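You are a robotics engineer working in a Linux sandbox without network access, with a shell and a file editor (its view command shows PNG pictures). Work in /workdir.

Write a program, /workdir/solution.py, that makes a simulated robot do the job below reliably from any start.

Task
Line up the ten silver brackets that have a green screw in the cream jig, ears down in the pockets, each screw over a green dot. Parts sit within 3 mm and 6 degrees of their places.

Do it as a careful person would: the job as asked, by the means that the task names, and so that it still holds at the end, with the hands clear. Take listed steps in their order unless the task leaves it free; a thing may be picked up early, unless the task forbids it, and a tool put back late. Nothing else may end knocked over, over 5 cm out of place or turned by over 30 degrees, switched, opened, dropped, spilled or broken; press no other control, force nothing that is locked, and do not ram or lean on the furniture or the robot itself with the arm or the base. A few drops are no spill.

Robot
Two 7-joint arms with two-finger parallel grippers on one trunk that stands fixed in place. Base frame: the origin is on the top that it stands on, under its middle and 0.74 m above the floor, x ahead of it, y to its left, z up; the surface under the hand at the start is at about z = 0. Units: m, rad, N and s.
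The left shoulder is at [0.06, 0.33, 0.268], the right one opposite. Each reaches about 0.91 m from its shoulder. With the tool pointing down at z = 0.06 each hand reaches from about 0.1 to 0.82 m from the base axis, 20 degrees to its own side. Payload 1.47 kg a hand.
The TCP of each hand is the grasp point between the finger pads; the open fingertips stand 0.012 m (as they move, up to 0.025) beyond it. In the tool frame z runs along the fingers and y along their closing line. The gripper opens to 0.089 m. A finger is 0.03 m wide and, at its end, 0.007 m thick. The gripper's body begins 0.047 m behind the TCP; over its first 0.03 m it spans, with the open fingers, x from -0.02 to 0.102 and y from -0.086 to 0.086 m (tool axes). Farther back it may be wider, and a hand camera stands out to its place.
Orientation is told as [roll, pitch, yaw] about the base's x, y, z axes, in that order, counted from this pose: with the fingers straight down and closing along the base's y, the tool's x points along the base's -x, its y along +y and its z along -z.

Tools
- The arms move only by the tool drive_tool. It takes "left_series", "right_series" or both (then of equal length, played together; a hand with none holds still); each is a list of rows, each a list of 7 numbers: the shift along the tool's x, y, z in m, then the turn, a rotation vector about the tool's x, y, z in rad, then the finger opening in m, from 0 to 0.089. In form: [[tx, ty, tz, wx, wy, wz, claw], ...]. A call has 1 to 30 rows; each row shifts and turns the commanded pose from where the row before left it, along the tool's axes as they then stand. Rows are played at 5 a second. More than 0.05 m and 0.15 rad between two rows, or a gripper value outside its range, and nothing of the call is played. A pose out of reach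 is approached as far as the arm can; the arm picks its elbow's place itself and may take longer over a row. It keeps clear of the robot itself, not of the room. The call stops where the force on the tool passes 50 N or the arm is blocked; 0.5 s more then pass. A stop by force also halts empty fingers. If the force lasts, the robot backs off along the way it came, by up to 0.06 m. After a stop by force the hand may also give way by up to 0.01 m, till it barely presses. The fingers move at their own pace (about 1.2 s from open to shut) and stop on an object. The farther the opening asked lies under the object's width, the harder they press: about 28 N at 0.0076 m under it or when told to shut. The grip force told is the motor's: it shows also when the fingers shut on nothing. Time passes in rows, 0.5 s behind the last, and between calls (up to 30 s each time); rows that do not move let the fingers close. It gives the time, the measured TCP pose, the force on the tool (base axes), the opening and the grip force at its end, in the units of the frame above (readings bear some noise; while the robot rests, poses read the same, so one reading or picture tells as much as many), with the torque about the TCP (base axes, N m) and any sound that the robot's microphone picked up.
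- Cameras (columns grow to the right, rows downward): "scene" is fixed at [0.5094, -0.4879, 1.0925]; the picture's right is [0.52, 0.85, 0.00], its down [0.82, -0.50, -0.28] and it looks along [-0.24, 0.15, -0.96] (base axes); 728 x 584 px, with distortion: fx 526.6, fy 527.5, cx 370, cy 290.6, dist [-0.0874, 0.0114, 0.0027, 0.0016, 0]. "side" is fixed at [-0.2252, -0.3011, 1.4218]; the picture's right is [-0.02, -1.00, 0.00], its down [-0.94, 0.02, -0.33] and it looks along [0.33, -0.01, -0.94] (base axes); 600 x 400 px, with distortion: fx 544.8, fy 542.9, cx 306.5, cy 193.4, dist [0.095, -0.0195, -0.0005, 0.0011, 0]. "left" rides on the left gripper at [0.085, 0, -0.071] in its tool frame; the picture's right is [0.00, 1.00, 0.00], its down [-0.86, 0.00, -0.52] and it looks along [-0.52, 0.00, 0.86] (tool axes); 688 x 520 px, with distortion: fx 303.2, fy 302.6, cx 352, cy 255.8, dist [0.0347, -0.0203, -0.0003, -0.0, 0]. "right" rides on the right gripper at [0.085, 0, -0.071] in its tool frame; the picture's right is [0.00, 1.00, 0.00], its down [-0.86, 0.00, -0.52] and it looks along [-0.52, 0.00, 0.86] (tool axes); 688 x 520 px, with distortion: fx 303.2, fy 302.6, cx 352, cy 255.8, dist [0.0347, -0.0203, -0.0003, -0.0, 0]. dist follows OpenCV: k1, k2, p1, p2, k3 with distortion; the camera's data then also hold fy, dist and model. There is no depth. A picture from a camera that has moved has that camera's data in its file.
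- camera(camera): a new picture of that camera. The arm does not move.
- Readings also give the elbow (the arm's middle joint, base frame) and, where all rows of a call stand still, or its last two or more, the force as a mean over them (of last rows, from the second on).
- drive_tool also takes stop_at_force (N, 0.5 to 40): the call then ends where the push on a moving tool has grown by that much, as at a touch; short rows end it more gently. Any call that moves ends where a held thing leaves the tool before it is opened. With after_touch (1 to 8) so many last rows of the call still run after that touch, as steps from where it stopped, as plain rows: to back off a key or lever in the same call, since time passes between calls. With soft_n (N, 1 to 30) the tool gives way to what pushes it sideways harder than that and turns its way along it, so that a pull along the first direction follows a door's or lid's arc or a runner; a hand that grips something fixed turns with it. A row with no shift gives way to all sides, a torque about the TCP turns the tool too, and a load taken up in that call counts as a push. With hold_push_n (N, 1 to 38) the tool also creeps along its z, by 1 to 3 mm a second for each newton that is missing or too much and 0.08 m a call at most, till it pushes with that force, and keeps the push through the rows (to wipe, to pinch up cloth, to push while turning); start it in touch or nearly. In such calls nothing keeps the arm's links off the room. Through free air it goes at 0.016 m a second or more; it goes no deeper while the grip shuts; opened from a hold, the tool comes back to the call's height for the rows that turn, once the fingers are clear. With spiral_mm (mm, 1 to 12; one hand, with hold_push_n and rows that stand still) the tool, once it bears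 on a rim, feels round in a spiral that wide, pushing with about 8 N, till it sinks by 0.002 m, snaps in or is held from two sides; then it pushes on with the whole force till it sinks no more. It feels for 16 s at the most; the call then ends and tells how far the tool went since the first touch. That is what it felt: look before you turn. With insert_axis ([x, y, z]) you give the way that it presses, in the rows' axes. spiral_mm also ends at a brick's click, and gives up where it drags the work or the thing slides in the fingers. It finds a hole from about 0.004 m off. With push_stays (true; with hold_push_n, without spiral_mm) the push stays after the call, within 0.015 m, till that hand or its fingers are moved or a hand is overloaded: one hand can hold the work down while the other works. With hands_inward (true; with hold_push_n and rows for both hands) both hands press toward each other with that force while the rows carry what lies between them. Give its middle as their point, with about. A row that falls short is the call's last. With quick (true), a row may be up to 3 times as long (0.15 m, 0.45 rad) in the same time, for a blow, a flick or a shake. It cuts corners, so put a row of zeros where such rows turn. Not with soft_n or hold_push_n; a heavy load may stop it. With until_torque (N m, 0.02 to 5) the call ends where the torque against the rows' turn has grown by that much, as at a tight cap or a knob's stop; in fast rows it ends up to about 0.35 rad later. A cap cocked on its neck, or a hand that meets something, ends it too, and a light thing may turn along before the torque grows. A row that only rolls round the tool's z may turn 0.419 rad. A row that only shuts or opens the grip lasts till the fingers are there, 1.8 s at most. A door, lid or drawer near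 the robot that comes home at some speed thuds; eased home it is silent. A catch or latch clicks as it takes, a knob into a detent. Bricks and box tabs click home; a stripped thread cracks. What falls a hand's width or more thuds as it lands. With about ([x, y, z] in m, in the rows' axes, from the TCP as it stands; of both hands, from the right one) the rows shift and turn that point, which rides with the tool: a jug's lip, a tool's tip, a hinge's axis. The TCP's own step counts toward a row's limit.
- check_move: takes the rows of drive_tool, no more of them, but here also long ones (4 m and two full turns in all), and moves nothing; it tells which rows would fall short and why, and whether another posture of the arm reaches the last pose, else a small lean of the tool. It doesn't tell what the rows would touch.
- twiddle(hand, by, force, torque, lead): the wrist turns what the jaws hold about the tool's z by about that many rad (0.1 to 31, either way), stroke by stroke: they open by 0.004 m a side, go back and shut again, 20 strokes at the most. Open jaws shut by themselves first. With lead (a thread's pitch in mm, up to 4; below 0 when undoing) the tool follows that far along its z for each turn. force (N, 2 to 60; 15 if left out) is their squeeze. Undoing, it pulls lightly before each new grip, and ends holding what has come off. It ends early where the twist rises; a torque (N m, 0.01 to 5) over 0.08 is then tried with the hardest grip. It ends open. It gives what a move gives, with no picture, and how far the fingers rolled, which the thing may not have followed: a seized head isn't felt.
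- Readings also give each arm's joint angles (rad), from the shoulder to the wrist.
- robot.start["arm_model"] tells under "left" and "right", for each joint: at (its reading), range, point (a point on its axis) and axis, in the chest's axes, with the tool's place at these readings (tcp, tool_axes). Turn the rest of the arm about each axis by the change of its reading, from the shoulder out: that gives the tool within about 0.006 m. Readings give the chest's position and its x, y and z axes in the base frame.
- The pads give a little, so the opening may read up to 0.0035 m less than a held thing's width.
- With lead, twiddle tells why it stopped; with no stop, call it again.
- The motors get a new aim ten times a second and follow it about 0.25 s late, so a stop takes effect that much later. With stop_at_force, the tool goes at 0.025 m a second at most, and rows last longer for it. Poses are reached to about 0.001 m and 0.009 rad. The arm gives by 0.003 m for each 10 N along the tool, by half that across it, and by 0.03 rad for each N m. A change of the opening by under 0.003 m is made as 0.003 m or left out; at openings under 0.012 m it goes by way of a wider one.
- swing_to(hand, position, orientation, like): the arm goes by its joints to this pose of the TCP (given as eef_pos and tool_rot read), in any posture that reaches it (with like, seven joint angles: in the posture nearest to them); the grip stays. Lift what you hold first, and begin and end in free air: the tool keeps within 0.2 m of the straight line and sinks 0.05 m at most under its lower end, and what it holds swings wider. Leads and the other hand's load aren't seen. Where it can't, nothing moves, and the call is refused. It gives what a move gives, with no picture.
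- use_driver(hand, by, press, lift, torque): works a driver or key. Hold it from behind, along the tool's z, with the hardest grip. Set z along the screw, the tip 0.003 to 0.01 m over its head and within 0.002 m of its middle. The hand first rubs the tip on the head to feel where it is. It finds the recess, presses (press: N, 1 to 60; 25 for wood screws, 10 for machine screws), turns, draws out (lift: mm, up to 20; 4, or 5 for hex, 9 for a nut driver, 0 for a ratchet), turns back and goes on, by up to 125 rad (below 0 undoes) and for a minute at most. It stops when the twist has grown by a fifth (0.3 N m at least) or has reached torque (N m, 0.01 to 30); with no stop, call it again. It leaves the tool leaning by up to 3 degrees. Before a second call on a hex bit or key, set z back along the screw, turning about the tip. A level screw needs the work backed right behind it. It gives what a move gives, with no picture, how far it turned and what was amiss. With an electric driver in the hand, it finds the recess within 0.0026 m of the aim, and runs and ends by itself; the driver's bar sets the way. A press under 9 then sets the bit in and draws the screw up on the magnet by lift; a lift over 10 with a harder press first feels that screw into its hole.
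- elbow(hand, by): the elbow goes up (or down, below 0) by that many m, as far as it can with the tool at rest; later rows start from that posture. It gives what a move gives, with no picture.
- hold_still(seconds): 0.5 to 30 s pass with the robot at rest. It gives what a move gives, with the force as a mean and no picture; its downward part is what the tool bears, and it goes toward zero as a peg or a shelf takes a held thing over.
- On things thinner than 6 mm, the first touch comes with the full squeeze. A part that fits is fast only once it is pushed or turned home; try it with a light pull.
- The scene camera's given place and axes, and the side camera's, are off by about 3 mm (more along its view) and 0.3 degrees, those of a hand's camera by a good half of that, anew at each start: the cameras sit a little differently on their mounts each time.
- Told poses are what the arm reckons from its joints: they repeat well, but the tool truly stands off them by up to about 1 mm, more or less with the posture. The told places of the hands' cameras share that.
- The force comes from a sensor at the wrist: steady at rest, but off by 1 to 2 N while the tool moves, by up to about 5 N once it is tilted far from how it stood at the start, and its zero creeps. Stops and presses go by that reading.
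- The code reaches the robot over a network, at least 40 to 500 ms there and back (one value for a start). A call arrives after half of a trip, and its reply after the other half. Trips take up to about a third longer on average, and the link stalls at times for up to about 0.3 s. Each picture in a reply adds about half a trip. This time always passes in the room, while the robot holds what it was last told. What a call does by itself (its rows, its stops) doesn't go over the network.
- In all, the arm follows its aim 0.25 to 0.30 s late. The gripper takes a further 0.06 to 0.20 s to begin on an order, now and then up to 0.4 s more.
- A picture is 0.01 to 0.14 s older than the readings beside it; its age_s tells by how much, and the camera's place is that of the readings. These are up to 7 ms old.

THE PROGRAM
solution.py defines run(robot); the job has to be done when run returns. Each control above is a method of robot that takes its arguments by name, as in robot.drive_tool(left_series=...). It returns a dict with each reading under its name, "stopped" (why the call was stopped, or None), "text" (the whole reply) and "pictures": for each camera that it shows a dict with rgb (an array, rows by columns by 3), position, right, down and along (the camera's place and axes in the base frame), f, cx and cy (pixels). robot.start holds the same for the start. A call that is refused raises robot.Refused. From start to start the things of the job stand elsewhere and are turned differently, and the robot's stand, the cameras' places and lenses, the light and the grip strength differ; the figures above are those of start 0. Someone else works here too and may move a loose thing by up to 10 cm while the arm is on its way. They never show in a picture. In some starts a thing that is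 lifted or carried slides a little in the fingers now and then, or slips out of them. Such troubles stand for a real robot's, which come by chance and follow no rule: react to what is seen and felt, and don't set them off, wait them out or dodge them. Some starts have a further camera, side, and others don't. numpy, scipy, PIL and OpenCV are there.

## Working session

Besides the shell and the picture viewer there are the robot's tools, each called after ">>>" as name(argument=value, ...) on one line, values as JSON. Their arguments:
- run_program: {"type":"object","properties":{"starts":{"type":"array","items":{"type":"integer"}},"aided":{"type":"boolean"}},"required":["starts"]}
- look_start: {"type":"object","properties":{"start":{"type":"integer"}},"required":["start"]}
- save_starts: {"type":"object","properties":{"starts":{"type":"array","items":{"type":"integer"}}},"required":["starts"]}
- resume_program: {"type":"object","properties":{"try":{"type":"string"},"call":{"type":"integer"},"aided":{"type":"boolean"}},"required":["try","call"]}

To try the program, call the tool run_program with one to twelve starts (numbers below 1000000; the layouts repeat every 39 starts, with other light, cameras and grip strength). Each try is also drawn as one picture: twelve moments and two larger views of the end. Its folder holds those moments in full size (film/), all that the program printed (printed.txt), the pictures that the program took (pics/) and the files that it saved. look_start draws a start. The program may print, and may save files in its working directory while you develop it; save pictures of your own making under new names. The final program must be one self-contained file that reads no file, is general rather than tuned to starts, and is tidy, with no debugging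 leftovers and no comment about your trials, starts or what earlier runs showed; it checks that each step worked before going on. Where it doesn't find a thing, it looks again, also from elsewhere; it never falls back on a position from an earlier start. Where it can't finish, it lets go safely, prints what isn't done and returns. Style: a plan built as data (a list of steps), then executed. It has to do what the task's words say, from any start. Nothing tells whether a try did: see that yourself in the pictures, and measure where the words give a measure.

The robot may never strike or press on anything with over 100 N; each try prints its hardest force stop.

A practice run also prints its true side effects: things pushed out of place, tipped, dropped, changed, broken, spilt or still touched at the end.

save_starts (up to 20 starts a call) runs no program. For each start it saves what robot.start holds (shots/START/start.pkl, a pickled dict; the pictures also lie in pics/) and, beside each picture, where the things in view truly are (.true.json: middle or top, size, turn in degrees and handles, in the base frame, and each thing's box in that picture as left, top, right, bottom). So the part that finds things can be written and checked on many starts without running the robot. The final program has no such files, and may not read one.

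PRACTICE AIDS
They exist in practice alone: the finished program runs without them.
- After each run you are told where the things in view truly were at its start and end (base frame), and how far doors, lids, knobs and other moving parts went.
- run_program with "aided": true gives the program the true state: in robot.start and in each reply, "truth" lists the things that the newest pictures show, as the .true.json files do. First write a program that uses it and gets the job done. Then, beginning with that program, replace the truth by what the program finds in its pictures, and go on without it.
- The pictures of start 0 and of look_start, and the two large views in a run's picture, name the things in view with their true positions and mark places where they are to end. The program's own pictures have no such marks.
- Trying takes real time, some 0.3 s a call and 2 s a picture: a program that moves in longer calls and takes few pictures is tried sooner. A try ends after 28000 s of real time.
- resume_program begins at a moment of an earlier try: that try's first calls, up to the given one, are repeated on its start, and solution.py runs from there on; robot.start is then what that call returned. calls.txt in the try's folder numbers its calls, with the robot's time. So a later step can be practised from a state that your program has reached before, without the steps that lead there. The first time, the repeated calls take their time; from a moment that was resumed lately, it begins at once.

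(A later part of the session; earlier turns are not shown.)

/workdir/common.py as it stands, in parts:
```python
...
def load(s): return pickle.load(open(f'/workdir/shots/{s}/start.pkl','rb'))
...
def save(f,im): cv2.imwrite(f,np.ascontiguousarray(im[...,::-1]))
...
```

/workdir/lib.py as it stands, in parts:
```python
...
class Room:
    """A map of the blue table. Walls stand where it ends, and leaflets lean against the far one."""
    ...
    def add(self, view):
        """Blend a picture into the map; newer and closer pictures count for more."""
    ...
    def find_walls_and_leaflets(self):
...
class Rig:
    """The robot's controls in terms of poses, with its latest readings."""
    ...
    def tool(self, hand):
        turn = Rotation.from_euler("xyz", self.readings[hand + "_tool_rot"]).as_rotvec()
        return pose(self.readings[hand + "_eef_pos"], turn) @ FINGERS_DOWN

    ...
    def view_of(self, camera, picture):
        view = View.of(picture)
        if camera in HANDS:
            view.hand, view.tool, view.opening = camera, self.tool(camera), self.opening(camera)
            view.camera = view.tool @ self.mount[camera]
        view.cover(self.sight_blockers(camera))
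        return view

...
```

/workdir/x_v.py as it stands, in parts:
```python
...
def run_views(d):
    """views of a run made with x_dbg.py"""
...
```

>>> run_program(starts=[1,2,3,4,5,6,7,8], aided=true)

```text
start 1: the program ran to its end; ended at 460 s after 324 calls; force stops 0; side effects: none; picture: runs/012_start1/film.png
truly, at the start (base frame, m): zinc bracket middle [0.285, 0.332, 0.01], turned 87.0 degrees; zinc bracket middle [0.136, 0.069, 0.01], turned -171.0 degrees; zinc bracket middle [0.474, 0.414, 0.01], turned -11.0 degrees; zinc bracket middle [0.463, 0.265, 0.01], turned 15.0 degrees; zinc bracket middle [0.113, 0.177, 0.01], turned 70.0 degrees; zinc bracket middle [0.449, 0.027, 0.01], turned -35.0 degrees; zinc bracket middle [0.44, -0.142, 0.01], turned -118.0 degrees; zinc bracket middle [0.482, -0.355, 0.01], turned -80.0 degrees; zinc bracket middle [0.108, -0.177, 0.01], turned -92.0 degrees; zinc bracket middle [0.387, -0.39, 0.01], turned -138.0 degrees; leaflet middle [0.647, 0.021, 0.133], turned -90.0 degrees; socket face middle [0.305, 0.443, 0.009], turned 5.0 degrees; wall plate middle [0.43, 0.558, 0.021], turned -90.0 degrees; bare zinc bracket middle [0.455, 0.158, 0.01], turned 3.0 degrees; tinned contact middle [0.28, 0.533, 0.015], turned 0.0 degrees; tinned contact middle [0.28, 0.563, 0.015], turned 0.0 degrees
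truly, at the end (base frame, m): zinc bracket middle [0.299, 0.054, 0.018], turned 0.0 degrees; zinc bracket middle [0.299, -0.027, 0.018], turned 180.0 degrees; zinc bracket middle [0.3, 0.014, 0.018], turned 0.0 degrees; zinc bracket middle [0.3, 0.094, 0.018], turned 0.0 degrees; zinc bracket middle [0.3, 0.133, 0.018], turned 0.0 degrees; zinc bracket middle [0.3, 0.174, 0.018], turned 0.0 degrees; zinc bracket middle [0.299, -0.186, 0.018], turned 0.0 degrees; zinc bracket middle [0.299, -0.066, 0.018], turned 0.0 degrees; zinc bracket middle [0.3, -0.148, 0.018], turned 0.0 degrees; zinc bracket middle [0.3, -0.106, 0.018], turned 0.0 degrees
  -4.2  0. ] jig [ 0.1 -0.3  0.2] [4 5 7 8]
DBG drv stop [ 0.3  0.  -1.9] [ 0.1 -0.3 -0. ] stopped in row 4 (left hand): the force on the tool changed by as much as was asked; the commanded pose now li [-0.5, -0.3, 0.7] 0.0672
DBG down 0.0019 stopped in row 4 (left hand): the force on the tool changed by as much as was asked; the commanded pose now lies on the row's line, as far along as the tool got [-0.5, -0.3, 0.7] 0.0672
DBG pic 50 419.9
DBG seat 0.93 [0.2 0.2 1.2] [ 0.4 -0.2 -0.2]
DBG 419.9 left 4 0.066 -15.0 1.7 [0.136 0.068]
DBG pic 51 430.6
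DBG hover 0.9 [0.1355 0.0686 0.0008] 9.0 0.0015 0.0 True
DBG grip 0.0012 0.0672 27.9 [-0.6, -0.5, -0.3]
DBG pic 52 442.0
DBG held 0.68 [1.1 0.1 1.2] [ 0.   0.9 -0. ] jig [-0.3  1.2 -0.5] [4 3]
DBG down -0.0002 None [-0.4, -0.3, 0.0] 0.0672
DBG pic 53 449.2
DBG seat 0.57 [-0.1  0.9  0.9] [-0.3 -0.7  0.9]
All ten brackets lie in their pockets.

start 2: the program ran to its end; ended at 434 s after 307 calls; force stops 0; side effects: none; picture: runs/012_start2/film.png
truly, at the start (base frame, m): zinc bracket middle [0.524, 0.319, 0.01], turned -177.0 degrees; zinc bracket middle [0.26, 0.259, 0.01], turned -148.0 degrees; zinc bracket middle [0.082, -0.04, 0.01], turned 84.0 degrees; zinc bracket middle [0.56, 0.189, 0.01], turned 67.0 degrees; zinc bracket middle [0.439, 0.18, 0.01], turned 153.0 degrees; zinc bracket middle [0.469, -0.114, 0.01], turned 57.0 degrees; zinc bracket middle [0.441, -0.261, 0.01], turned 88.0 degrees; zinc bracket middle [0.449, -0.51, 0.01], turned -146.0 degrees; zinc bracket middle [0.345, -0.411, 0.01], turned 71.0 degrees; zinc bracket middle [0.245, -0.409, 0.01], turned -49.0 degrees; bare zinc bracket middle [0.455, -0.357, 0.01], turned 171.0 degrees; bare zinc bracket middle [0.455, 0.058, 0.01], turned 3.0 degrees; leaflet middle [0.639, -0.107, 0.133], turned -90.0 degrees; socket face middle [0.305, 0.343, 0.009], turned 5.0 degrees
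truly, at the end (base frame, m): zinc bracket middle [0.3, -0.006, 0.018], turned 0.0 degrees; zinc bracket middle [0.299, -0.047, 0.018], turned 0.0 degrees; zinc bracket middle [0.301, -0.206, 0.018], turned 0.0 degrees; zinc bracket middle [0.3, 0.034, 0.018], turned 0.0 degrees; zinc bracket middle [0.3, 0.074, 0.018], turned 0.0 degrees; zinc bracket middle [0.3, -0.286, 0.018], turned 0.0 degrees; zinc bracket middle [0.3, -0.247, 0.018], turned 0.0 degrees; zinc bracket middle [0.3, -0.086, 0.018], turned 0.0 degrees; zinc bracket middle [0.299, -0.126, 0.018], turned 0.0 degrees; zinc bracket middle [0.3, -0.166, 0.018], turned 0.0 degrees; socket face middle [0.305, 0.343, 0.009], turned 5.0 degrees
pic 41 367.9
DBG seat 0.77 [ 0.3 -0.1  1.2] [1.3 0.  0.2]
DBG pic 42 374.6
DBG pic 43 379.0
DBG pic 44 382.6
DBG pic 45 392.8
DBG pic 46 397.3
DBG 397.3 left 6 0.066 -15.0 1.5 [0.26  0.259]
DBG pic 47 406.4
DBG hover 0.91 [0.2603 0.2585 0.0009] -147.9 0.0036 0.0 True
DBG grip -0.0003 0.0672 28.3 [0.9, -0.3, -0.2]
DBG pic 48 421.2
DBG held 0.61 [ 1.8  0.  -1.4] [ -0.  -10.3   0. ] jig [-0.  -0.4  0.6] [6 5]
DBG drv stop [-0.7 -0.  -4.9] [-0.1 -0.2  0.1] stopped in row 4 (left hand): the force on the tool changed by as much as was asked; the commanded pose now li [0.1, -0.2, -0.1] 0.0672
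DBG down 0.0049 stopped in row 4 (left hand): the force on the tool changed by as much as was asked; the commanded pose now lies on the row's line, as far along as the tool got [0.1, -0.2, -0.1] 0.0672
DBG pic 49 428.1
DBG seat 0.61 [ 0.  -0.7  2. ] [-6.2  0.2 -0.5]
All ten brackets lie in their pockets.

start 3: the program ran to its end; ended at 465 s after 354 calls; force stops 0; side effects: none; picture: runs/012_start3/film.png
truly, at the start (base frame, m): zinc bracket middle [0.328, 0.23, 0.01], turned 89.0 degrees; zinc bracket middle [0.561, 0.154, 0.01], turned -180.0 degrees; zinc bracket middle [0.491, 0.291, 0.01], turned -141.0 degrees; zinc bracket middle [0.039, 0.123, 0.01], turned -119.0 degrees; zinc bracket middle [0.425, -0.05, 0.01], turned -82.0 degrees; zinc bracket middle [0.435, -0.176, 0.01], turned -35.0 degrees; zinc bracket middle [0.42, -0.283, 0.01], turned -14.0 degrees; zinc bracket middle [0.363, -0.485, 0.01], turned -16.0 degrees; zinc bracket middle [0.554, -0.489, 0.01], turned -37.0 degrees; zinc bracket middle [0.218, -0.379, 0.01], turned 37.0 degrees; bare zinc bracket middle [0.455, -0.357, 0.01], turned 171.0 degrees; leaflet middle [0.625, -0.118, 0.133], turned -91.0 degrees; bare zinc bracket middle [0.455, 0.058, 0.01], turned 3.0 degrees; socket face middle [0.305, 0.343, 0.009], turned 5.0 degrees
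truly, at the end (base frame, m): zinc bracket middle [0.3, 0.074, 0.018], turned 0.0 degrees; zinc bracket middle [0.3, -0.006, 0.018], turned 0.0 degrees; zinc bracket middle [0.3, -0.047, 0.018], turned 0.0 degrees; zinc bracket middle [0.3, 0.033, 0.018], turned 0.0 degrees; zinc bracket middle [0.3, -0.287, 0.018], turned 0.0 degrees; zinc bracket middle [0.3, -0.246, 0.018], turned 0.0 degrees; zinc bracket middle [0.3, -0.206, 0.018], turned 0.0 degrees; zinc bracket middle [0.3, -0.086, 0.018], turned 0.0 degrees; zinc bracket middle [0.3, -0.127, 0.018], turned 0.0 degrees; zinc bracket middle [0.3, -0.167, 0.018], turned 0.0 degrees; socket face middle [0.305, 0.343, 0.009], turned 5.0 degrees
e now lies on the row's line, as far along as the tool got [-0.1, 0.2, 1.2] 0.0672
DBG pic 50 425.9
DBG seat 0.85 [-0.1 -0.1  1.2] [-1.2 -0.5  0.4]
DBG 425.9 right 5 0.066 0.0 0.9 [ 0.364 -0.485]
DBG pic 51 440.3
DBG hover 0.97 [ 0.3638 -0.4847  0.0006] -15.8 0.0003 0.0 True
DBG grip 0.0001 0.0672 27.8 [-0.5, 0.0, 0.6]
DBG pic 52 452.5
DBG held 0.86 [ 0.7  0.1 -0.3] [ 0.  -4.2 -0. ] jig [-0.   0.   0.2] [5 7 8]
DBG drv stop [-0.2 -0.4 -1.8] [-0.   0.3  0.2] stopped in row 4 (right hand): the force on the tool changed by as much as was asked; the commanded pose now l [-1.0, -0.5, 1.1] 0.0672
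DBG down 0.0018 stopped in row 4 (right hand): the force on the tool changed by as much as was asked; the commanded pose now lies on the row's line, as far along as the tool got [-1.0, -0.5, 1.1] 0.0672
DBG pic 53 458.9
DBG seat 0.95 [0.5 0.6 0.7] [0.4 0.1 0.1]
All ten brackets lie in their pockets.

start 4: the program ran to its end; ended at 444 s after 288 calls; force stops 0; side effects: none; picture: runs/012_start4/film.png
truly, at the start (base frame, m): zinc bracket middle [0.167, 0.151, 0.01], turned -180.0 degrees; zinc bracket middle [0.33, 0.22, 0.01], turned -70.0 degrees; zinc bracket middle [0.438, 0.243, 0.01], turned -161.0 degrees; zinc bracket middle [0.128, -0.068, 0.01], turned 101.0 degrees; zinc bracket middle [0.45, -0.122, 0.01], turned -106.0 degrees; zinc bracket middle [0.603, -0.453, 0.01], turned 129.0 degrees; zinc bracket middle [0.334, -0.434, 0.01], turned -47.0 degrees; zinc bracket middle [0.14, -0.441, 0.01], turned -108.0 degrees; zinc bracket middle [0.471, -0.447, 0.01], turned 176.0 degrees; zinc bracket middle [0.167, -0.235, 0.01], turned 170.0 degrees; bare zinc bracket middle [0.455, -0.357, 0.01], turned 171.0 degrees; bare zinc bracket middle [0.455, 0.058, 0.01], turned 3.0 degrees; leaflet middle [0.639, -0.107, 0.133], turned -90.0 degrees; socket face middle [0.305, 0.343, 0.009], turned 5.0 degrees
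truly, at the end (base frame, m): zinc bracket middle [0.301, 0.072, 0.018], turned 0.0 degrees; zinc bracket middle [0.3, 0.034, 0.018], turned 0.0 degrees; zinc bracket middle [0.3, -0.006, 0.018], turned 0.0 degrees; zinc bracket middle [0.3, -0.246, 0.018], turned 0.0 degrees; zinc bracket middle [0.3, -0.288, 0.018], turned 0.0 degrees; zinc bracket middle [0.3, -0.047, 0.018], turned 0.0 degrees; zinc bracket middle [0.3, -0.166, 0.018], turned 0.0 degrees; zinc bracket middle [0.3, -0.126, 0.018], turned 0.0 degrees; zinc bracket middle [0.3, -0.087, 0.018], turned 0.0 degrees; zinc bracket middle [0.299, -0.206, 0.018], turned 0.0 degrees; socket face middle [0.305, 0.343, 0.009], turned 5.0 degrees
4] [-0.   0.7  0. ] jig [ 0.4 -0.1 -0.3] [7 8]
DBG down 0.0005 None [0.3, 0.1, -0.3] 0.0673
DBG pic 40 405.2
DBG seat 0.91 [ 0.1 -0.4  1.4] [ 0.7 -0.5 -0.5]
DBG 405.2 left 7 0.066 0.0 0.8 [0.437 0.242]
DBG pic 41 413.4
DBG hover 0.98 [0.4377 0.243  0.0008] -161.5 0.001 0.0 True
DBG grip -0.0002 0.0673 27.9 [0.3, -0.3, 0.5]
DBG pic 42 428.2
DBG held 0.73 [0.6 0.1 0.1] [-0.  -3.3 -0. ] jig [ 0.1  0.2 -0.3] [7 9]
DBG drv stop [ 0.2 -0.7 -1.5] [-0.  -0.1  0.2] stopped in row 4 (left hand): the force on the tool changed by as much as was asked; the commanded pose now li [0.4, 0.1, 0.9] 0.0673
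DBG down 0.0015 stopped in row 4 (left hand): the force on the tool changed by as much as was asked; the commanded pose now lies on the row's line, as far along as the tool got [0.4, 0.1, 0.9] 0.0673
DBG pic 43 436.5
DBG seat 0.85 [ 0.8 -0.   1.4] [ 0.4 -0.2 -0.3]
All ten brackets lie in their pockets.

start 5: the program ran to its end; ended at 537 s after 369 calls; force stops 0; side effects: none; picture: runs/012_start5/film.png
truly, at the start (base frame, m): zinc bracket middle [0.154, 0.069, 0.01], turned 83.0 degrees; zinc bracket middle [0.432, 0.266, 0.01], turned -167.0 degrees; zinc bracket middle [0.551, 0.292, 0.01], turned -100.0 degrees; zinc bracket middle [0.503, 0.171, 0.01], turned 174.0 degrees; zinc bracket middle [0.238, 0.233, 0.01], turned 71.0 degrees; zinc bracket middle [0.456, -0.119, 0.01], turned 155.0 degrees; zinc bracket middle [0.473, -0.524, 0.01], turned -11.0 degrees; zinc bracket middle [0.364, -0.446, 0.01], turned -4.0 degrees; zinc bracket middle [0.21, -0.461, 0.01], turned 128.0 degrees; zinc bracket middle [0.088, -0.151, 0.01], turned 35.0 degrees; bare zinc bracket middle [0.455, -0.357, 0.01], turned 171.0 degrees; bare zinc bracket middle [0.455, 0.058, 0.01], turned 3.0 degrees; leaflet middle [0.639, -0.101, 0.133], turned -88.0 degrees; socket face middle [0.305, 0.343, 0.009], turned 5.0 degrees
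truly, at the end (base frame, m): zinc bracket middle [0.301, 0.073, 0.018], turned 0.0 degrees; zinc bracket middle [0.3, -0.046, 0.018], turned 0.0 degrees; zinc bracket middle [0.3, -0.086, 0.018], turned 0.0 degrees; zinc bracket middle [0.299, 0.034, 0.018], turned 0.0 degrees; zinc bracket middle [0.3, -0.007, 0.018], turned 0.0 degrees; zinc bracket middle [0.3, -0.288, 0.018], turned 0.0 degrees; zinc bracket middle [0.299, -0.128, 0.018], turned 0.0 degrees; zinc bracket middle [0.3, -0.206, 0.018], turned 0.0 degrees; zinc bracket middle [0.299, -0.166, 0.018], turned 0.0 degrees; zinc bracket middle [0.3, -0.247, 0.018], turned 0.0 degrees; socket face middle [0.305, 0.343, 0.009], turned 5.0 degrees
ed pose now lies on the row's line, as far along as the tool got [0.7, 0.9, 1.6] 0.0673
DBG pic 46 494.1
DBG seat 0.69 [-0.4 -0.2  0.9] [ 0.9 -0.5 -0.6]
DBG 494.1 right 4 0.066 0.0 1.2 [ 0.471 -0.524]
DBG pic 47 504.5
DBG hover 0.87 [ 0.4727 -0.5244  0.0007] -10.5 0.0029 0.0 True
DBG grip -0.0 0.0673 27.7 [-0.2, 0.7, 1.1]
DBG pic 48 519.1
DBG held 0.73 [ 1.2 -0.1 -0.2] [ 0.  -5.5  0. ] jig [ 0.9 -0.   0.1] [4]
DBG drv stop [-0.1  0.1 -2.2] [-0.1  0.   0. ] stopped in row 4 (right hand): the force on the tool changed by as much as was asked; the commanded pose now l [0.3, 0.4, 0.3] 0.0673
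DBG down 0.0022 stopped in row 4 (right hand): the force on the tool changed by as much as was asked; the commanded pose now lies on the row's line, as far along as the tool got [0.3, 0.4, 0.3] 0.0673
DBG pic 49 526.9
DBG seat 0.6 [-1.3 -0.1  3. ] [-4.5 -1.6  1.4]
All ten brackets lie in their pockets.

start 6: the program did not end by itself; ended at 1915 s after 1336 calls; force stops 0; side effects: none; picture: runs/012_start6/film.png
truly, at the start (base frame, m): zinc bracket middle [0.11, -0.011, 0.01], turned 131.0 degrees; zinc bracket middle [0.233, -0.038, 0.01], turned -61.0 degrees; zinc bracket middle [0.081, -0.191, 0.01], turned 44.0 degrees; zinc bracket middle [0.568, -0.037, 0.01], turned 19.0 degrees; zinc bracket middle [0.407, -0.445, 0.01], turned -122.0 degrees; zinc bracket middle [0.386, -0.722, 0.01], turned 68.0 degrees; zinc bracket middle [0.274, -0.811, 0.01], turned -162.0 degrees; zinc bracket middle [0.058, -0.478, 0.01], turned -70.0 degrees; zinc bracket middle [0.077, -0.607, 0.01], turned 8.0 degrees; zinc bracket middle [0.139, -0.423, 0.01], turned 91.0 degrees; bare zinc bracket middle [0.405, -0.192, 0.01], turned 3.0 degrees; wall plate middle [0.38, 0.208, 0.021], turned -90.0 degrees; socket face middle [0.255, 0.093, 0.009], turned 5.0 degrees; leaflet middle [0.582, -0.371, 0.133], turned -87.0 degrees; tinned contact middle [0.23, 0.183, 0.015], turned 0.0 degrees; tinned contact middle [0.23, 0.213, 0.015], turned 0.0 degrees
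truly, at the end (base frame, m): zinc bracket middle [0.249, -0.336, 0.018], turned 0.0 degrees; zinc bracket middle [0.247, -0.361, 0.025], turned 16.0 degrees; zinc bracket middle [0.25, -0.417, 0.018], turned 0.0 degrees; zinc bracket middle [0.25, -0.257, 0.018], turned 0.0 degrees; zinc bracket middle [0.251, -0.496, 0.018], turned 0.0 degrees; zinc bracket middle [0.25, -0.298, 0.018], turned 0.0 degrees; zinc bracket middle [0.274, -0.811, 0.01], turned -162.0 degrees; zinc bracket middle [0.25, -0.456, 0.018], turned 0.0 degrees; zinc bracket middle [0.251, -0.376, 0.018], turned 0.0 degrees; zinc bracket middle [0.25, -0.537, 0.018], turned 0.0 degrees; bare zinc bracket middle [0.405, -0.607, 0.01], turned 171.0 degrees; leaflet middle [0.582, -0.371, 0.133], turned -87.0 degrees; brass contact middle [0.23, 0.273, 0.015], turned 0.0 degrees; brass contact middle [0.23, 0.243, 0.015], turned 0.0 degrees
ic 205 1331.4
DBG pic 206 1341.7
DBG pic 207 1345.1
DBG pic 208 1349.0
DBG pic 209 1356.2
DBG pic 210 1359.4
DBG pic 211 1364.1
DBG pic 212 1371.0
DBG pic 213 1380.4
DBG pic 214 1384.4
DBG pic 215 1391.4
DBG pic 216 1400.5
DBG pic 217 1404.4
DBG pic 218 1411.3
DBG pic 219 1420.6
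DBG pic 220 1423.9
DBG pic 221 1428.0
DBG pic 222 1435.1
DBG pic 223 1438.3
DBG pic 224 1442.4
DBG pic 225 1449.4
DBG pic 226 1458.0
DBG pic 227 1462.0
DBG pic 228 1468.9
DBG pic 229 1478.1
DBG pic 230 1482.0
DBG pic 231 1489.0
seat bracket 9 of 10: no further bracket with a green screw was found
DBG failure at [ 0.2499 -0.5536  0.34  ] time: 1489.0
left_eef_pos: [0.2003, 0.3299, 0.448]
left_tool_rot: [0.004, -0.009, -3.14]
left_ft_force: [0.4, 0.5, 0.4]
left_mean force: [0.45, 0.51, 0.36]
left_ft_torque: [-0.1, 0.08, 0.02]
left_widt
DBG pic 232 1493.6
DBG pic 233 1497.2
DBG pic 234 1503.8
DBG pic 235 1511.0
DBG pic 236 1514.5
DBG pic 237 1521.3
DBG pic 238 1529.6
DBG pic 239 1533.6
DBG pic 240 1540.4
DBG pic 241 1549.4
DBG pic 242 1552.7
DBG pic 243 1557.5
DBG pic 244 1565.1
DBG pic 245 1568.5
DBG pic 246 1575.3
DBG pic 247 1584.2
DBG pic 248 1588.3
DBG pic 249 1595.8
DBG pic 250 1604.1
DBG pic 251 1608.0
DBG pic 252 1615.0
DBG pic 253 1624.0
DBG pic 254 1627.3
DBG pic 255 1634.2
DBG pic 256 1642.7
DBG pic 257 1645.8
DBG pic 258 1652.7
DBG pic 259 1661.0
DBG pic 260 1664.3
DBG pic 261 1672.6
DBG pic 262 1675.9
DBG pic 263 1679.7
DBG pic 264 1687.4
DBG pic 265 1695.7
DBG pic 266 1698.9
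DBG pic 267 1707.2
DBG pic 268 1710.6
DBG pic 269 1713.8
DBG pic 270 1720.7
DBG pic 271 1729.2
DBG pic 272 1732.7
DBG pic 273 1739.5
DBG pic 274 1747.8
DBG pic 275 1751.0
DBG pic 276 1757.9
DBG pic 277 1766.3
DBG pic 278 1769.7
DBG pic 279 1774.5
DBG pic 280 1782.2
DBG pic 281 1785.4
DBG pic 282 1789.5
DBG pic 283 1796.4
DBG pic 284 1805.9
DBG pic 285 1809.4
DBG pic 286 1816.2
DBG pic 287 1824.5
DBG pic 288 1827.9
DBG pic 289 1834.7
DBG pic 290 1842.8
DBG pic 291 1846.2
DBG pic 292 1853.0
DBG pic 293 1861.7
DBG pic 294 1865.0
DBG pic 295 1871.8
seat bracket 9 of 10: no further bracket with a green screw was found
DBG failure at [ 0.2501 -0.5404  0.3399] time: 1871.8
left_eef_pos: [0.2002, 0.3296, 0.4482]
left_tool_rot: [0.0, -0.006, -3.141]
left_ft_force: [1.0, 0.9, 0.7]
left_mean force: [1.07, 0.84, 0.68]
left_ft_torque: [-0.16, 0.18, 0.03]
left_wid
DBG pic 296 1875.6
DBG pic 297 1879.2
DBG pic 298 1885.9
DBG pic 299 1892.8
DBG pic 300 1896.2
DBG pic 301 1903.0
DBG pic 302 1911.4
DBG pic 303 1914.7

start 7: the program ran to its end; ended at 839 s after 576 calls; force stops 107, the hardest at 123 N; side effects: lu bare tipped; wall socket leaflet was pushed out of place; lu bare was pushed out of place; ws face1 was pushed out of place; picture: runs/012_start7/film.png
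truly, at the start (base frame, m): zinc bracket middle [0.13, 0.003, 0.01], turned 43.0 degrees; zinc bracket middle [0.335, -0.22, 0.01], turned 177.0 degrees; zinc bracket middle [0.444, -0.001, 0.01], turned -93.0 degrees; zinc bracket middle [0.005, -0.143, 0.01], turned -155.0 degrees; zinc bracket middle [0.351, 0.02, 0.01], turned 38.0 degrees; zinc bracket middle [0.325, -0.408, 0.01], turned -170.0 degrees; zinc bracket middle [0.351, -0.469, 0.01], turned -1.0 degrees; zinc bracket middle [0.486, -0.611, 0.01], turned 180.0 degrees; zinc bracket middle [0.305, -0.732, 0.01], turned -22.0 degrees; zinc bracket middle [0.059, -0.679, 0.01], turned -122.0 degrees; bare zinc bracket middle [0.355, -0.142, 0.01], turned 3.0 degrees; leaflet middle [0.541, -0.318, 0.133], turned -92.0 degrees; bare zinc bracket middle [0.355, -0.557, 0.01], turned 171.0 degrees; socket face middle [0.205, 0.143, 0.009], turned 5.0 degrees; wall plate middle [0.33, 0.258, 0.021], turned -90.0 degrees; tinned contact middle [0.18, 0.233, 0.015], turned 0.0 degrees
truly, at the end (base frame, m): zinc bracket middle [0.094, 0.103, 0.01], turned 64.0 degrees; zinc bracket middle [0.2, -0.488, 0.018], turned 0.0 degrees; zinc bracket middle [0.199, -0.326, 0.018], turned 0.0 degrees; zinc bracket middle [0.2, -0.367, 0.018], turned 0.0 degrees; zinc bracket middle [0.252, -0.089, 0.01], turned -54.0 degrees; zinc bracket middle [0.2, -0.447, 0.018], turned 0.0 degrees; zinc bracket middle [0.2, -0.407, 0.018], turned 0.0 degrees; zinc bracket middle [0.2, -0.247, 0.018], turned 0.0 degrees; zinc bracket middle [0.199, -0.208, 0.018], turned 0.0 degrees; zinc bracket middle [0.199, -0.286, 0.018], turned 0.0 degrees; leaflet middle [0.259, 0.036, 0.084], turned -125.0 degrees; bare zinc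 bracket middle [0.182, -0.164, 0.018], turned 71.0 degrees; wall plate middle [0.316, 0.25, 0.021], turned -115.0 degrees; socket face middle [0.145, 0.195, 0.009], turned -32.0 degrees; tinned contact middle [0.179, 0.233, 0.015], turned 0.0 degrees
 its next posture
DBG failure at [ 0.203  -0.0443  0.1274] time: 797.4
left_eef_pos: [0.203, -0.0443, 0.1274]
left_tool_rot: [-0.02, -0.135, 2.255]
left_ft_force: [1.9, 0.5, 5.1]
left_mean force: [1.81, 0.55, 5.25]
left_ft_torque: [0.03, -0.18, -0.11]
left_wi
DBG pic 46 802.3
DBG pic 47 807.6
DBG pic 48 815.0
DBG 815.0 left 9 0.066 0.0 0.4 [0.351 0.021]
DBG pic 49 819.9
DBG hover 0.26 [0.3522 0.0147 0.0032] 37.0 0.0066 0.02 True
seat bracket 9 of 10: the bracket does not lie as it was seen before
DBG failure at [0.3554 0.0162 0.0755] time: 819.9
left_eef_pos: [0.3554, 0.0162, 0.0755]
left_tool_rot: [0.014, 0.014, 2.248]
left_ft_force: [0.9, -6.4, 9.9]
left_mean force: [0.83, -6.63, 9.87]
left_ft_torque: [-0.39, 0.28, 0.35]
left_wi
DBG pic 50 825.3
DBG pic 51 830.6
DBG pic 52 838.7
Not done: seat bracket 9 of 10; seat bracket 10 of 10; take the left hand clear; take the right hand clear

start 8: the program ran to its end; ended at 371 s after 301 calls; force stops 0; side effects: none; picture: runs/012_start8/film.png
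truly, at the start (base frame, m): zinc bracket middle [0.21, 0.24, 0.01], turned -151.0 degrees; zinc bracket middle [0.611, 0.183, 0.01], turned 120.0 degrees; zinc bracket middle [0.351, 0.206, 0.01], turned 87.0 degrees; zinc bracket middle [0.451, 0.174, 0.01], turned -172.0 degrees; zinc bracket middle [0.447, -0.098, 0.01], turned -48.0 degrees; zinc bracket middle [0.472, -0.253, 0.01], turned -110.0 degrees; zinc bracket middle [0.175, -0.273, 0.01], turned -52.0 degrees; zinc bracket middle [0.475, -0.442, 0.01], turned 14.0 degrees; zinc bracket middle [0.373, -0.455, 0.01], turned 105.0 degrees; zinc bracket middle [0.16, -0.495, 0.01], turned -129.0 degrees; bare zinc bracket middle [0.455, 0.058, 0.01], turned 3.0 degrees; bare zinc bracket middle [0.455, -0.357, 0.01], turned 171.0 degrees; leaflet middle [0.639, -0.107, 0.133], turned -90.0 degrees; socket face middle [0.305, 0.343, 0.009], turned 5.0 degrees; wall plate middle [0.43, 0.458, 0.021], turned -90.0 degrees
truly, at the end (base frame, m): zinc bracket middle [0.3, -0.008, 0.018], turned 0.0 degrees; zinc bracket middle [0.299, -0.047, 0.018], turned 0.0 degrees; zinc bracket middle [0.3, 0.074, 0.018], turned 0.0 degrees; zinc bracket middle [0.3, 0.034, 0.018], turned 0.0 degrees; zinc bracket middle [0.3, -0.287, 0.018], turned 0.0 degrees; zinc bracket middle [0.3, -0.206, 0.018], turned 0.0 degrees; zinc bracket middle [0.3, -0.248, 0.018], turned 0.0 degrees; zinc bracket middle [0.301, -0.128, 0.018], turned 0.0 degrees; zinc bracket middle [0.3, -0.168, 0.018], turned 0.0 degrees; zinc bracket middle [0.3, -0.086, 0.018], turned 0.0 degrees; socket face middle [0.305, 0.343, 0.009], turned 5.0 degrees
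] [-0.  -9.6 -0. ] jig [-0.6  0.  -0.2] [7 6]
DBG drv stop [-1.2 -0.5 -4.1] [0.  0.1 0.2] stopped in row 4 (left hand): the force on the tool changed by as much as was asked; the commanded pose now li [-0.9, -0.2, 0.3] 0.0672
DBG down 0.0042 stopped in row 4 (left hand): the force on the tool changed by as much as was asked; the commanded pose now lies on the row's line, as far along as the tool got [-0.9, -0.2, 0.3] 0.0672
DBG pic 42 331.9
DBG seat 0.67 [ 0.6 -0.8  1.1] [-0.3 -0.3  0.4]
DBG 331.9 left 6 0.0116 0.0 2.4 [0.61  0.183]
DBG pic 43 342.8
DBG hover 0.9 [0.6105 0.1839 0.0012] 119.6 0.0008 0.0 True
DBG grip -0.0001 0.0112 20.3 [-0.4, -0.3, 0.7]
DBG pic 44 357.3
DBG held 0.62 [-1.7 -0.3  1.8] [-0.   4.8 -0. ] jig [-0.1 -0.4  0.4] [3]
DBG down 0.001 None [-0.1, -0.1, -0.2] 0.0112
DBG pic 45 363.8
DBG seat 0.71 [1.2 0.1 1.1] [-0.2 -0.7  0.3]
All ten brackets lie in their pockets.
```

```bash
cd /workdir && grep -v "^ *$" runs/012_start7/printed.txt | grep -v "DBG pic\|DBG drv stop.*changed by as\|^left_\|^right_" | cut -c1-260 | awk 'NR<=60'
```

```text
DBG 128.9 right 0 0.066 0.0 1.1 [ 0.334 -0.22 ]
DBG hover 0.99 [ 0.3357 -0.2195  0.0008] 177.2 0.002 0.0 True
DBG grip -0.0004 0.0672 23.9 [-0.6, 0.2, 0.3]
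DBG held 0.84 [ 1.5  0.2 -1.3] [ 0.  -5.3 -0. ] jig [ 0.7 -0.3 -0.4] [2 1 0]
DBG down 0.0023 stopped in row 4 (right hand): the force on the tool changed by as much as was asked; the commanded pose now lies on the row's line, as far along as the tool got [-0.4, 0.2, 0.3] 0.0672
DBG seat 0.69 [-0.  -0.2  1.7] [-1.4 -0.7  0.6]
DBG 160.0 right 1 0.066 0.0 0.6 [ 0.325 -0.408]
DBG hover 0.99 [ 0.3263 -0.4072  0.0005] -170.3 0.0011 0.0 True
DBG grip 0.0003 0.0672 24.6 [-0.9, 0.5, 1.3]
DBG held 0.78 [-0.5  0.1  0.6] [0.  0.5 0. ] jig [ 0.  -0.4 -0.1] [1 3 4 5]
DBG down 0.0004 None [-0.2, 0.4, 1.3] 0.0672
DBG seat 0.96 [ 0.2 -0.7  1.1] [ 0.3 -0.3  0. ]
DBG 186.3 right 2 0.066 15.0 1.2 [ 0.352 -0.467]
DBG hover 0.98 [ 0.3521 -0.4679  0.0009] -1.3 0.0007 0.0 True
DBG grip 0.0006 0.0672 25.2 [-0.6, 0.1, 0.7]
DBG held 0.83 [-0.6  0.1  1.2] [0.  1.6 0. ] jig [0.3 0.3 0.4] [4 3 2]
DBG down 0.0002 None [-0.1, 0.0, 2.1] 0.0672
DBG seat 0.7 [0.1 0.7 1.5] [-0.  -0.5  0.2]
DBG 213.8 right 3 0.0116 15.0 3.9 [ 0.006 -0.144]
DBG hover 0.95 [ 0.0046 -0.143   0.0007] -155.2 0.0019 0.0 True
DBG grip -0.0005 0.0117 21.6 [-0.1, 0.4, 0.3]
DBG held 0.95 [-0.1 -0.  -0.2] [0.  0.2 0. ] jig [-1.5  0.7  0. ] [3 4 5 6]
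DBG down 0.0004 None [-0.5, 0.6, 1.0] 0.0111
DBG seat 0.92 [-0.5 -0.7  0.8] [ 0.3 -0.1  0.1]
DBG 255.7 right 4 0.0116 -15.0 3.3 [ 0.444 -0.   ]
DBG hover 0.93 [ 0.4437 -0.001   0.0014] -93.0 0.001 0.0 True
DBG grip 0.0001 0.0117 22.5 [-0.1, 0.7, 0.5]
DBG held 0.81 [1.6 0.2 0.1] [ 0.  -4.3 -0. ] jig [ 1.1 -0.1 -0.2] [5 2 8 7 6]
DBG down 0.0012 None [1.0, -0.8, 2.9] 0.0111
DBG seat 0.9 [-0.8  0.5 -1.5] [-0.3 -2.3  0.1]
DBG 290.7 right 5 0.0116 0.0 3.2 [ 0.058 -0.68 ]
DBG hover 0.92 [ 0.0588 -0.6793  0.0009] -122.3 0.0012 0.0 True
DBG grip -0.0002 0.0111 21.5 [0.0, 0.4, 0.3]
DBG held 0.9 [1.  0.1 0.2] [-0.  -2.4 -0. ] jig [-0.8 -0.3  0.2] [9 8 7 6 2]
DBG down 0.0009 None [0.7, 0.3, 2.3] 0.0111
DBG seat 0.71 [-0.4  0.4  1.3] [-0.2  2.4  0.1]
DBG 330.3 right 6 0.066 0.0 2.2 [ 0.489 -0.608]
DBG hover 0.99 [ 0.4871 -0.6111  0.0008] 179.7 0.0044 0.0 True
DBG grip -0.0002 0.0672 24.1 [-0.3, 0.4, 0.6]
DBG swing right False [ 1.78  0.23 -2.38  2.4  -1.38 -0.1   0.8 ] [ 2.13  0.36 -2.32  2.63 -1.95 -0.39  1.01] [ 1.78  0.23 -2.38  2.4  -1.38 -0.1   0.8 ] 0.283 None 0.0672 [ 0.5417 -0.5495  0.2693]
DBG held 0.79 [-0.7  0.2  0.8] [-0.   0.8 -0. ] jig [ 0.8  0.3 -0.1] [8 7 6]
DBG down 0.0002 None [0.0, 0.1, 1.9] 0.0672
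DBG seat 0.7 [-0.6  0.7  1.3] [-2.  -0.9  0.4]
DBG 372.4 right 7 0.066 0.0 1.9 [ 0.305 -0.732]
DBG hover 0.99 [ 3.056e-01 -7.321e-01  6.000e-04] -22.1 0.0008 0.01 True
DBG grip -0.0002 0.0672 24.9 [-0.3, 0.5, 0.4]
DBG swing right False [ 1.93  0.39 -2.36  2.5  -1.53 -0.19 -0.28] [ 2.14  0.49 -2.17  2.64 -1.97 -0.49  0.51] [ 1.93  0.39 -2.36  2.5  -1.53 -0.19 -0.28] 0.213 None 0.0672 [ 0.5384 -0.4366  0.2561]
DBG held 0.83 [0.5 0.2 0.3] [-0.   0.5  0. ] jig [-0.3 -0.  -0.1] [9 8 7]
DBG down 0.0008 None [0.3, 0.2, 1.6] 0.0672
DBG seat 0.68 [-0.8 -0.4  0.8] [-1.6 -0.3  0.2]
DBG 413.7 left 9 0.066 -15.0 1.5 [0.134 0.001]
DBG swing right False [ 2.11  0.54 -1.98  2.54 -2.05 -0.39  0.97] [ 2.09  0.34 -1.64  2.57 -1.76 -0.26  0.97] [ 2.11  0.48 -1.89  2.55 -1.95 -0.36  0.95] 0.088 stopped (right hand): the force on the tool passed its limit at 50 N (the readings are from after th
DBG swing right False [ 2.11  0.48 -1.89  2.55 -1.95 -0.36  0.95] [ 1.98  0.37 -1.67  2.55 -1.82 -0.19  0.93] [ 2.11  0.37 -1.83  2.55 -1.88 -0.2   0.94] 0.019 stopped (right hand): the force on the tool passed its limit at 59 N (the readings are from after th
DBG swing left False [ 0.01 -0.62  0.41  2.23  0.02  1.63  0.14] [ 0.04 -0.27  0.82  2.36  0.04  1.25  0.28] [ 0.01 -0.36  0.73  2.29  0.03  1.37  0.25] 0.053 stopped (left hand): the force on the tool passed its limit at 123 N (the readings are from after the
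DBG swing left False [ 0.01 -0.36  0.73  2.29  0.03  1.37  0.25] [ 0.03 -0.22  0.9   2.35  0.04  1.2   0.31] [ 0.02 -0.3   0.77  2.25  0.02  1.34  0.29] 0.067 stopped (left hand): the force on the tool passed its limit at 66 N (the readings are from after the 
DBG swing left False [ 0.02 -0.3   0.77  2.25  0.03  1.34  0.28] [ 0.03 -0.21  0.88  2.31  0.04  1.22  0.32] [ 0.04 -0.25  0.82  2.21 -0.02  1.31  0.35] 0.053 stopped (left hand): the force on the tool passed its limit at 78 N (the readings are from after the 
DBG swing left False [ 0.04 -0.26  0.82  2.22 -0.01  1.31  0.34] [ 0.04 -0.18  0.92  2.29  0.01  1.2   0.36] [ 0.04 -0.21  0.85  2.19 -0.04  1.3   0.39] 0.052 stopped (left hand): the force on the tool passed its limit at 61 N (the readings are from after the 
seat bracket 9 of 10: the left arm found no way to its next posture
DBG failure at [0.3101 0.049  0.2222] time: 461.1
DBG swing left False [ 0.05 -0.21  0.85  2.19 -0.04  1.29  0.39] [ 0.03 -0.23  0.78  2.42  0.21  0.89  0.17] [ 0.06 -0.24  0.83  2.22  0.01  1.2   0.38] 0.072 stopped (left hand): the force on the tool passed its limit at 60 N (the readings are from after the 
```

View /workdir/runs/012_start7/film.png

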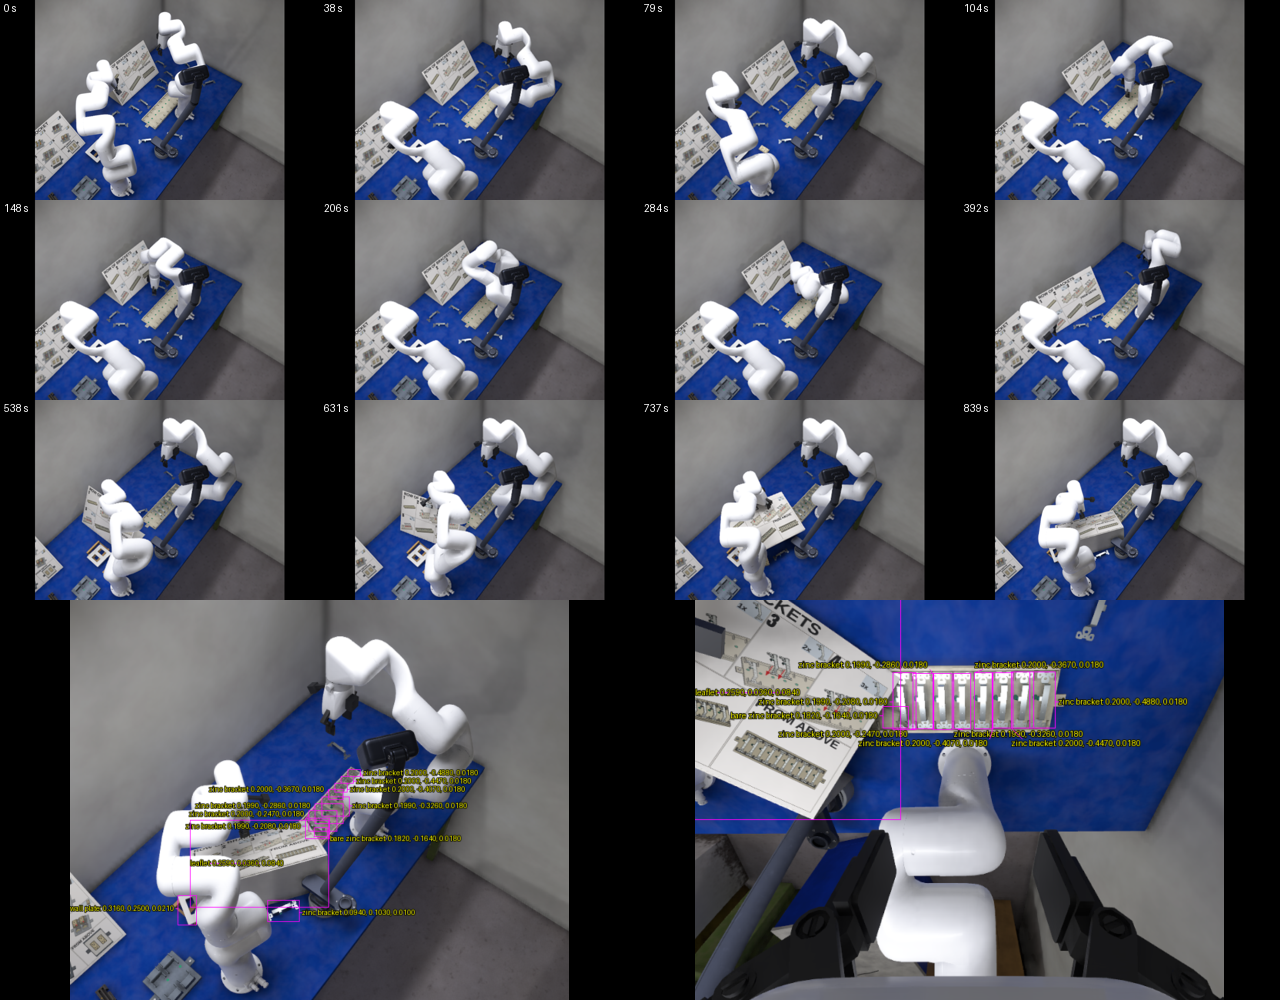

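```bash
cd /workdir && head -3 runs/012_start7/calls.txt | cut -c1-400; awk '{t=$2+0} 1' runs/012_start7/calls.txt | sed -n '195,300p' | cut -c1-150; python3 - <<'EOF'
import pickle
vs,told,mount=pickle.load(open('runs/012_start7/views.pkl','rb'))
for i,v in enumerate(vs):
    if v['time']>250 and v['time']<470:
        L=[t for t in (v['truth'] or []) if 'leaflet' in t['name']] if not isinstance(v['truth'],dict) else v['truth']
        print(i,v['time'],v['hand'],v['tool'][:3,3].round(3),[(t.get('centre'),t.get('size'),t.get('turn')) for t in L])
print(vs[0]['truth'][0])
EOF
```

```text
1 2.6 s swing_to
2 5.0 s swing_to
3 7.3 s swing_to
195 295.4 s swing_to
196 297.6 s swing_to
197 299.3 s swing_to
198 300.8 s swing_to
199 303.1 s swing_to
200 304.7 s swing_to
201 305.9 s hold_still
202 306.1 s camera
203 307.8 s drive_tool
204 309.8 s drive_tool
205 311.4 s drive_tool
206 312.8 s drive_tool
207 314.4 s swing_to
208 315.8 s swing_to
209 317.9 s swing_to
210 319.1 s swing_to
211 321.2 s swing_to
212 322.5 s hold_still
213 322.7 s camera
214 324.2 s drive_tool
215 325.8 s drive_tool
216 327.6 s drive_tool
217 329.1 s drive_tool
218 330.3 s hold_still
219 330.5 s camera
220 333.3 s drive_tool
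221 335.3 s swing_to
222 337.0 s swing_to
223 338.7 s swing_to
224 340.4 s swing_to
225 342.2 s swing_to
226 343.7 s swing_to
227 345.0 s swing_to
228 346.3 s hold_still
229 346.5 s camera
230 348.1 s drive_tool
231 350.1 s drive_tool
232 351.7 s drive_tool
233 353.1 s drive_tool
234 355.2 s swing_to
235 357.3 s swing_to
236 358.8 s hold_still
237 360.4 s swing_to
238 361.6 s swing_to
239 362.9 s swing_to
240 364.2 s swing_to
241 365.5 s hold_still
242 365.7 s camera
243 367.2 s drive_tool
244 368.8 s drive_tool
245 370.0 s drive_tool
246 371.2 s drive_tool
247 372.4 s hold_still
248 372.7 s camera
249 374.9 s drive_tool
250 377.7 s swing_to
251 379.7 s swing_to
252 381.7 s swing_to
253 383.5 s swing_to
254 384.8 s hold_still
255 385.1 s camera
256 386.8 s drive_tool
257 389.0 s drive_tool
258 390.6 s drive_tool
259 392.1 s drive_tool
260 393.9 s swing_to
261 395.5 s swing_to
262 397.4 s swing_to
263 399.0 s hold_still
264 401.4 s swing_to
265 403.1 s swing_to
266 405.5 s swing_to
267 406.7 s hold_still
268 407.0 s camera
269 408.5 s drive_tool
270 410.1 s drive_tool
271 411.3 s drive_tool
272 412.5 s drive_tool
273 413.7 s hold_still
274 413.9 s camera
275 416.4 s swing_to
276 417.6 s swing_to
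277 418.9 s hold_still
278 420.4 s swing_to
279 421.7 s hold_still
280 423.0 s swing_to
281 424.2 s swing_to
282 425.4 s swing_to
283 426.7 s swing_to
284 427.9 s swing_to
285 429.0 s swing_to
286 431.0 s swing_to
287 432.2 s swing_to
288 434.2 s swing_to
289 435.6 s swing_to
290 436.8 s swing_to
291 437.9 s swing_to
292 439.4 s swing_to
293 440.7 s swing_to
294 441.9 s swing_to
295 444.1 s swing_to
296 445.3 s swing_to
297 446.5 s swing_to
298 448.6 s drive_tool
299 450.9 s swing_to
300 452.4 s swing_to
27 255.7 right [ 0.234 -0.366  0.081] [([0.541, -0.318, 0.133], [0.42, 0.193, 0.265], None)]
28 269.5 right [ 0.443 -0.036  0.082] [([0.542, -0.318, 0.133], [0.42, 0.193, 0.265], None)]
29 283.8 right [ 0.235 -0.326  0.082] [([0.542, -0.318, 0.133], [0.42, 0.193, 0.265], None)]
30 290.7 right [ 0.236 -0.326  0.082] [([0.542, -0.318, 0.133], [0.42, 0.193, 0.265], None)]
31 305.9 right [ 0.043 -0.704  0.079] []
32 322.5 right [ 0.23  -0.286  0.079] [([0.542, -0.318, 0.133], [0.42, 0.193, 0.265], None)]
33 330.3 right [ 0.228 -0.285  0.08 ] [([0.542, -0.318, 0.133], [0.42, 0.193, 0.265], None)]
34 346.3 right [ 0.49  -0.608  0.069] [([0.543, -0.318, 0.133], [0.42, 0.193, 0.265], None)]
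35 365.5 right [ 0.2   -0.246  0.069] [([0.459, -0.03, 0.133], [0.42, 0.193, 0.265], None)]
36 372.4 right [ 0.2   -0.246  0.069] [([0.459, -0.03, 0.133], [0.42, 0.193, 0.265], None)]
37 384.8 right [ 0.304 -0.732  0.069] []
38 406.7 right [ 0.201 -0.206  0.07 ] [([0.465, 0.012, 0.133], [0.42, 0.193, 0.265], None)]
39 413.7 right [ 0.2   -0.206  0.069] [([0.465, 0.012, 0.133], [0.42, 0.193, 0.265], None)]
{'name': 'zinc bracket', 'centre': [0.13, 0.003, 0.01], 'size': [0.106, 0.033, 0.02], 'yaw': 43.0, 'tilt': 0, 'foot_top_z': [0.0, 0.021]}
```

```bash
cd /workdir && cat x_room.py; cat > x_r2.py <<'EOF'
from x_v import *
import sys
np.set_printoptions(suppress=True,linewidth=200,precision=3)
def start_views(d):
    import json
    out=[]
    s=int(d.split('start')[1])
    st=load(s%39) if s<39 else None
    class R: start=st
    rig=Rig(R)
    return [rig.view_of(c,p) for c,p in st['pictures'].items()]
def room_for(d,n):
    vs,told,mount=run_views(d)
    room=Room()
    for v in start_views(d): room.add(v)
    room.find_walls_and_leaflets()
    print('start',room.far,room.right,room.left,room.leaflets)
    for v in vs[:n]: room.add(v)
    room.find_walls_and_leaflets()
    print('survey',room.far,room.right,room.left,room.leaflets)
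    return room,vs
if __name__=='__main__':
    d=sys.argv[1]
    vs,_,_=run_views(d); n=sum(v.tool[2,3]>0.3 for v in vs[:8]); print(n,[v.tool[:3,3] for v in vs[:8]])
    room,vs=room_for(d,n)
    im=np.dstack([room.blueness*255]*3); im[room.weight==0]=(120,0,0)
    im=np.ascontiguousarray(im[::-1,::-1].astype(np.uint8)); save('t.png',cv2.resize(im,None,fx=2,fy=2))
EOF
python3 x_r2.py 012_start7
```

```text
from lib import *
from common import load,truth
import time
class Fake:
    def __init__(s,st): s.start=st
def jig_of(s):
    T=truth(s); bare=max([t['centre'] for t in T if 'bare' in t['name']],key=lambda c:c[1]); return bare[0]-0.155,bare[1]-0.158
def room_of(s):
    rig=Rig(Fake(load(s))); room=Room()
    for c,p in rig.robot.start['pictures'].items(): room.add(rig.view_of(c,p))
    room.find_walls_and_leaflets(); return rig,room
if __name__=='__main__':
  for s in range(39):
    t=time.time(); rig,room=room_of(s); jx,jy=jig_of(s)
    lf=[(round(t['centre'][0]-0.0965,3),round(t['centre'][1]-.21,2),round(t['centre'][1]+.21,2),t['yaw']) for t in truth(s) if t['name']=='leaflet']
    L=room.leaflets; 
    runs=np.split(L,np.flatnonzero(L[1:,1]>L[:-1,2])+1) if len(L) else []
    cl=[round(Planner(room,h,rig.spheres(OTHER[h]),.089).clearance(rig.posture(h))[0],3) for h in HANDS]
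    print(s,round(jx,2),round(jy,2),'R',round(room.right-jy,3),'F',round(room.far-jx,3),'L',round(room.left,2),[(r[:5,0].round(3).tolist(),round(r[0,1],2),round(r[-1,2],2)) for r in runs[:1]],lf[:1],cl)
6 [array([0.206, 0.4  , 0.34 ]), array([0.205, 0.18 , 0.34 ]), array([0.205, 0.16 , 0.34 ]), array([ 0.205, -0.26 ,  0.34 ]), array([ 0.205, -0.48 ,  0.34 ]), array([ 0.205, -0.5  ,  0.34 ]), array([ 0.192, -0.184,  0.07 ]), array([ 0.211, -0.195,  0.11 ])]
start 0.6450000000000007 -0.8400000000000076 1.194999999999949 [[ 0.44  -0.55  -0.455]
 [ 0.44  -0.46  -0.365]
 [ 0.445 -0.37  -0.275]
 [ 0.445 -0.28  -0.19 ]
 [ 0.45  -0.195 -0.105]
 [ 0.44   0.265  0.375]
 [ 0.44   0.37   0.48 ]
 [ 0.44   0.475  0.585]
 [ 0.435  0.58   0.69 ]
 [ 0.412  0.685  0.795]
 [ 0.412  0.79   0.9  ]
 [ 0.412  0.895  1.   ]
 [ 0.412  0.995  1.1  ]
 [ 0.412  1.095  1.2  ]]
survey 0.6400000000000008 -0.8400000000000076 0.9949999999999533 [[ 0.44  -0.53  -0.42 ]
 [ 0.44  -0.425 -0.315]
 [ 0.445 -0.32  -0.21 ]
 [ 0.45  -0.215 -0.105]
 [ 0.44   0.265  0.375]
 [ 0.44   0.37   0.48 ]
 [ 0.44   0.475  0.585]
 [ 0.44   0.58   0.69 ]
 [ 0.44   0.685  0.795]
 [ 0.485  0.79   0.9  ]
 [ 0.485  0.895  1.   ]
 [ 0.407  0.995  1.1  ]
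 [ 0.407  1.095  1.2  ]]
```

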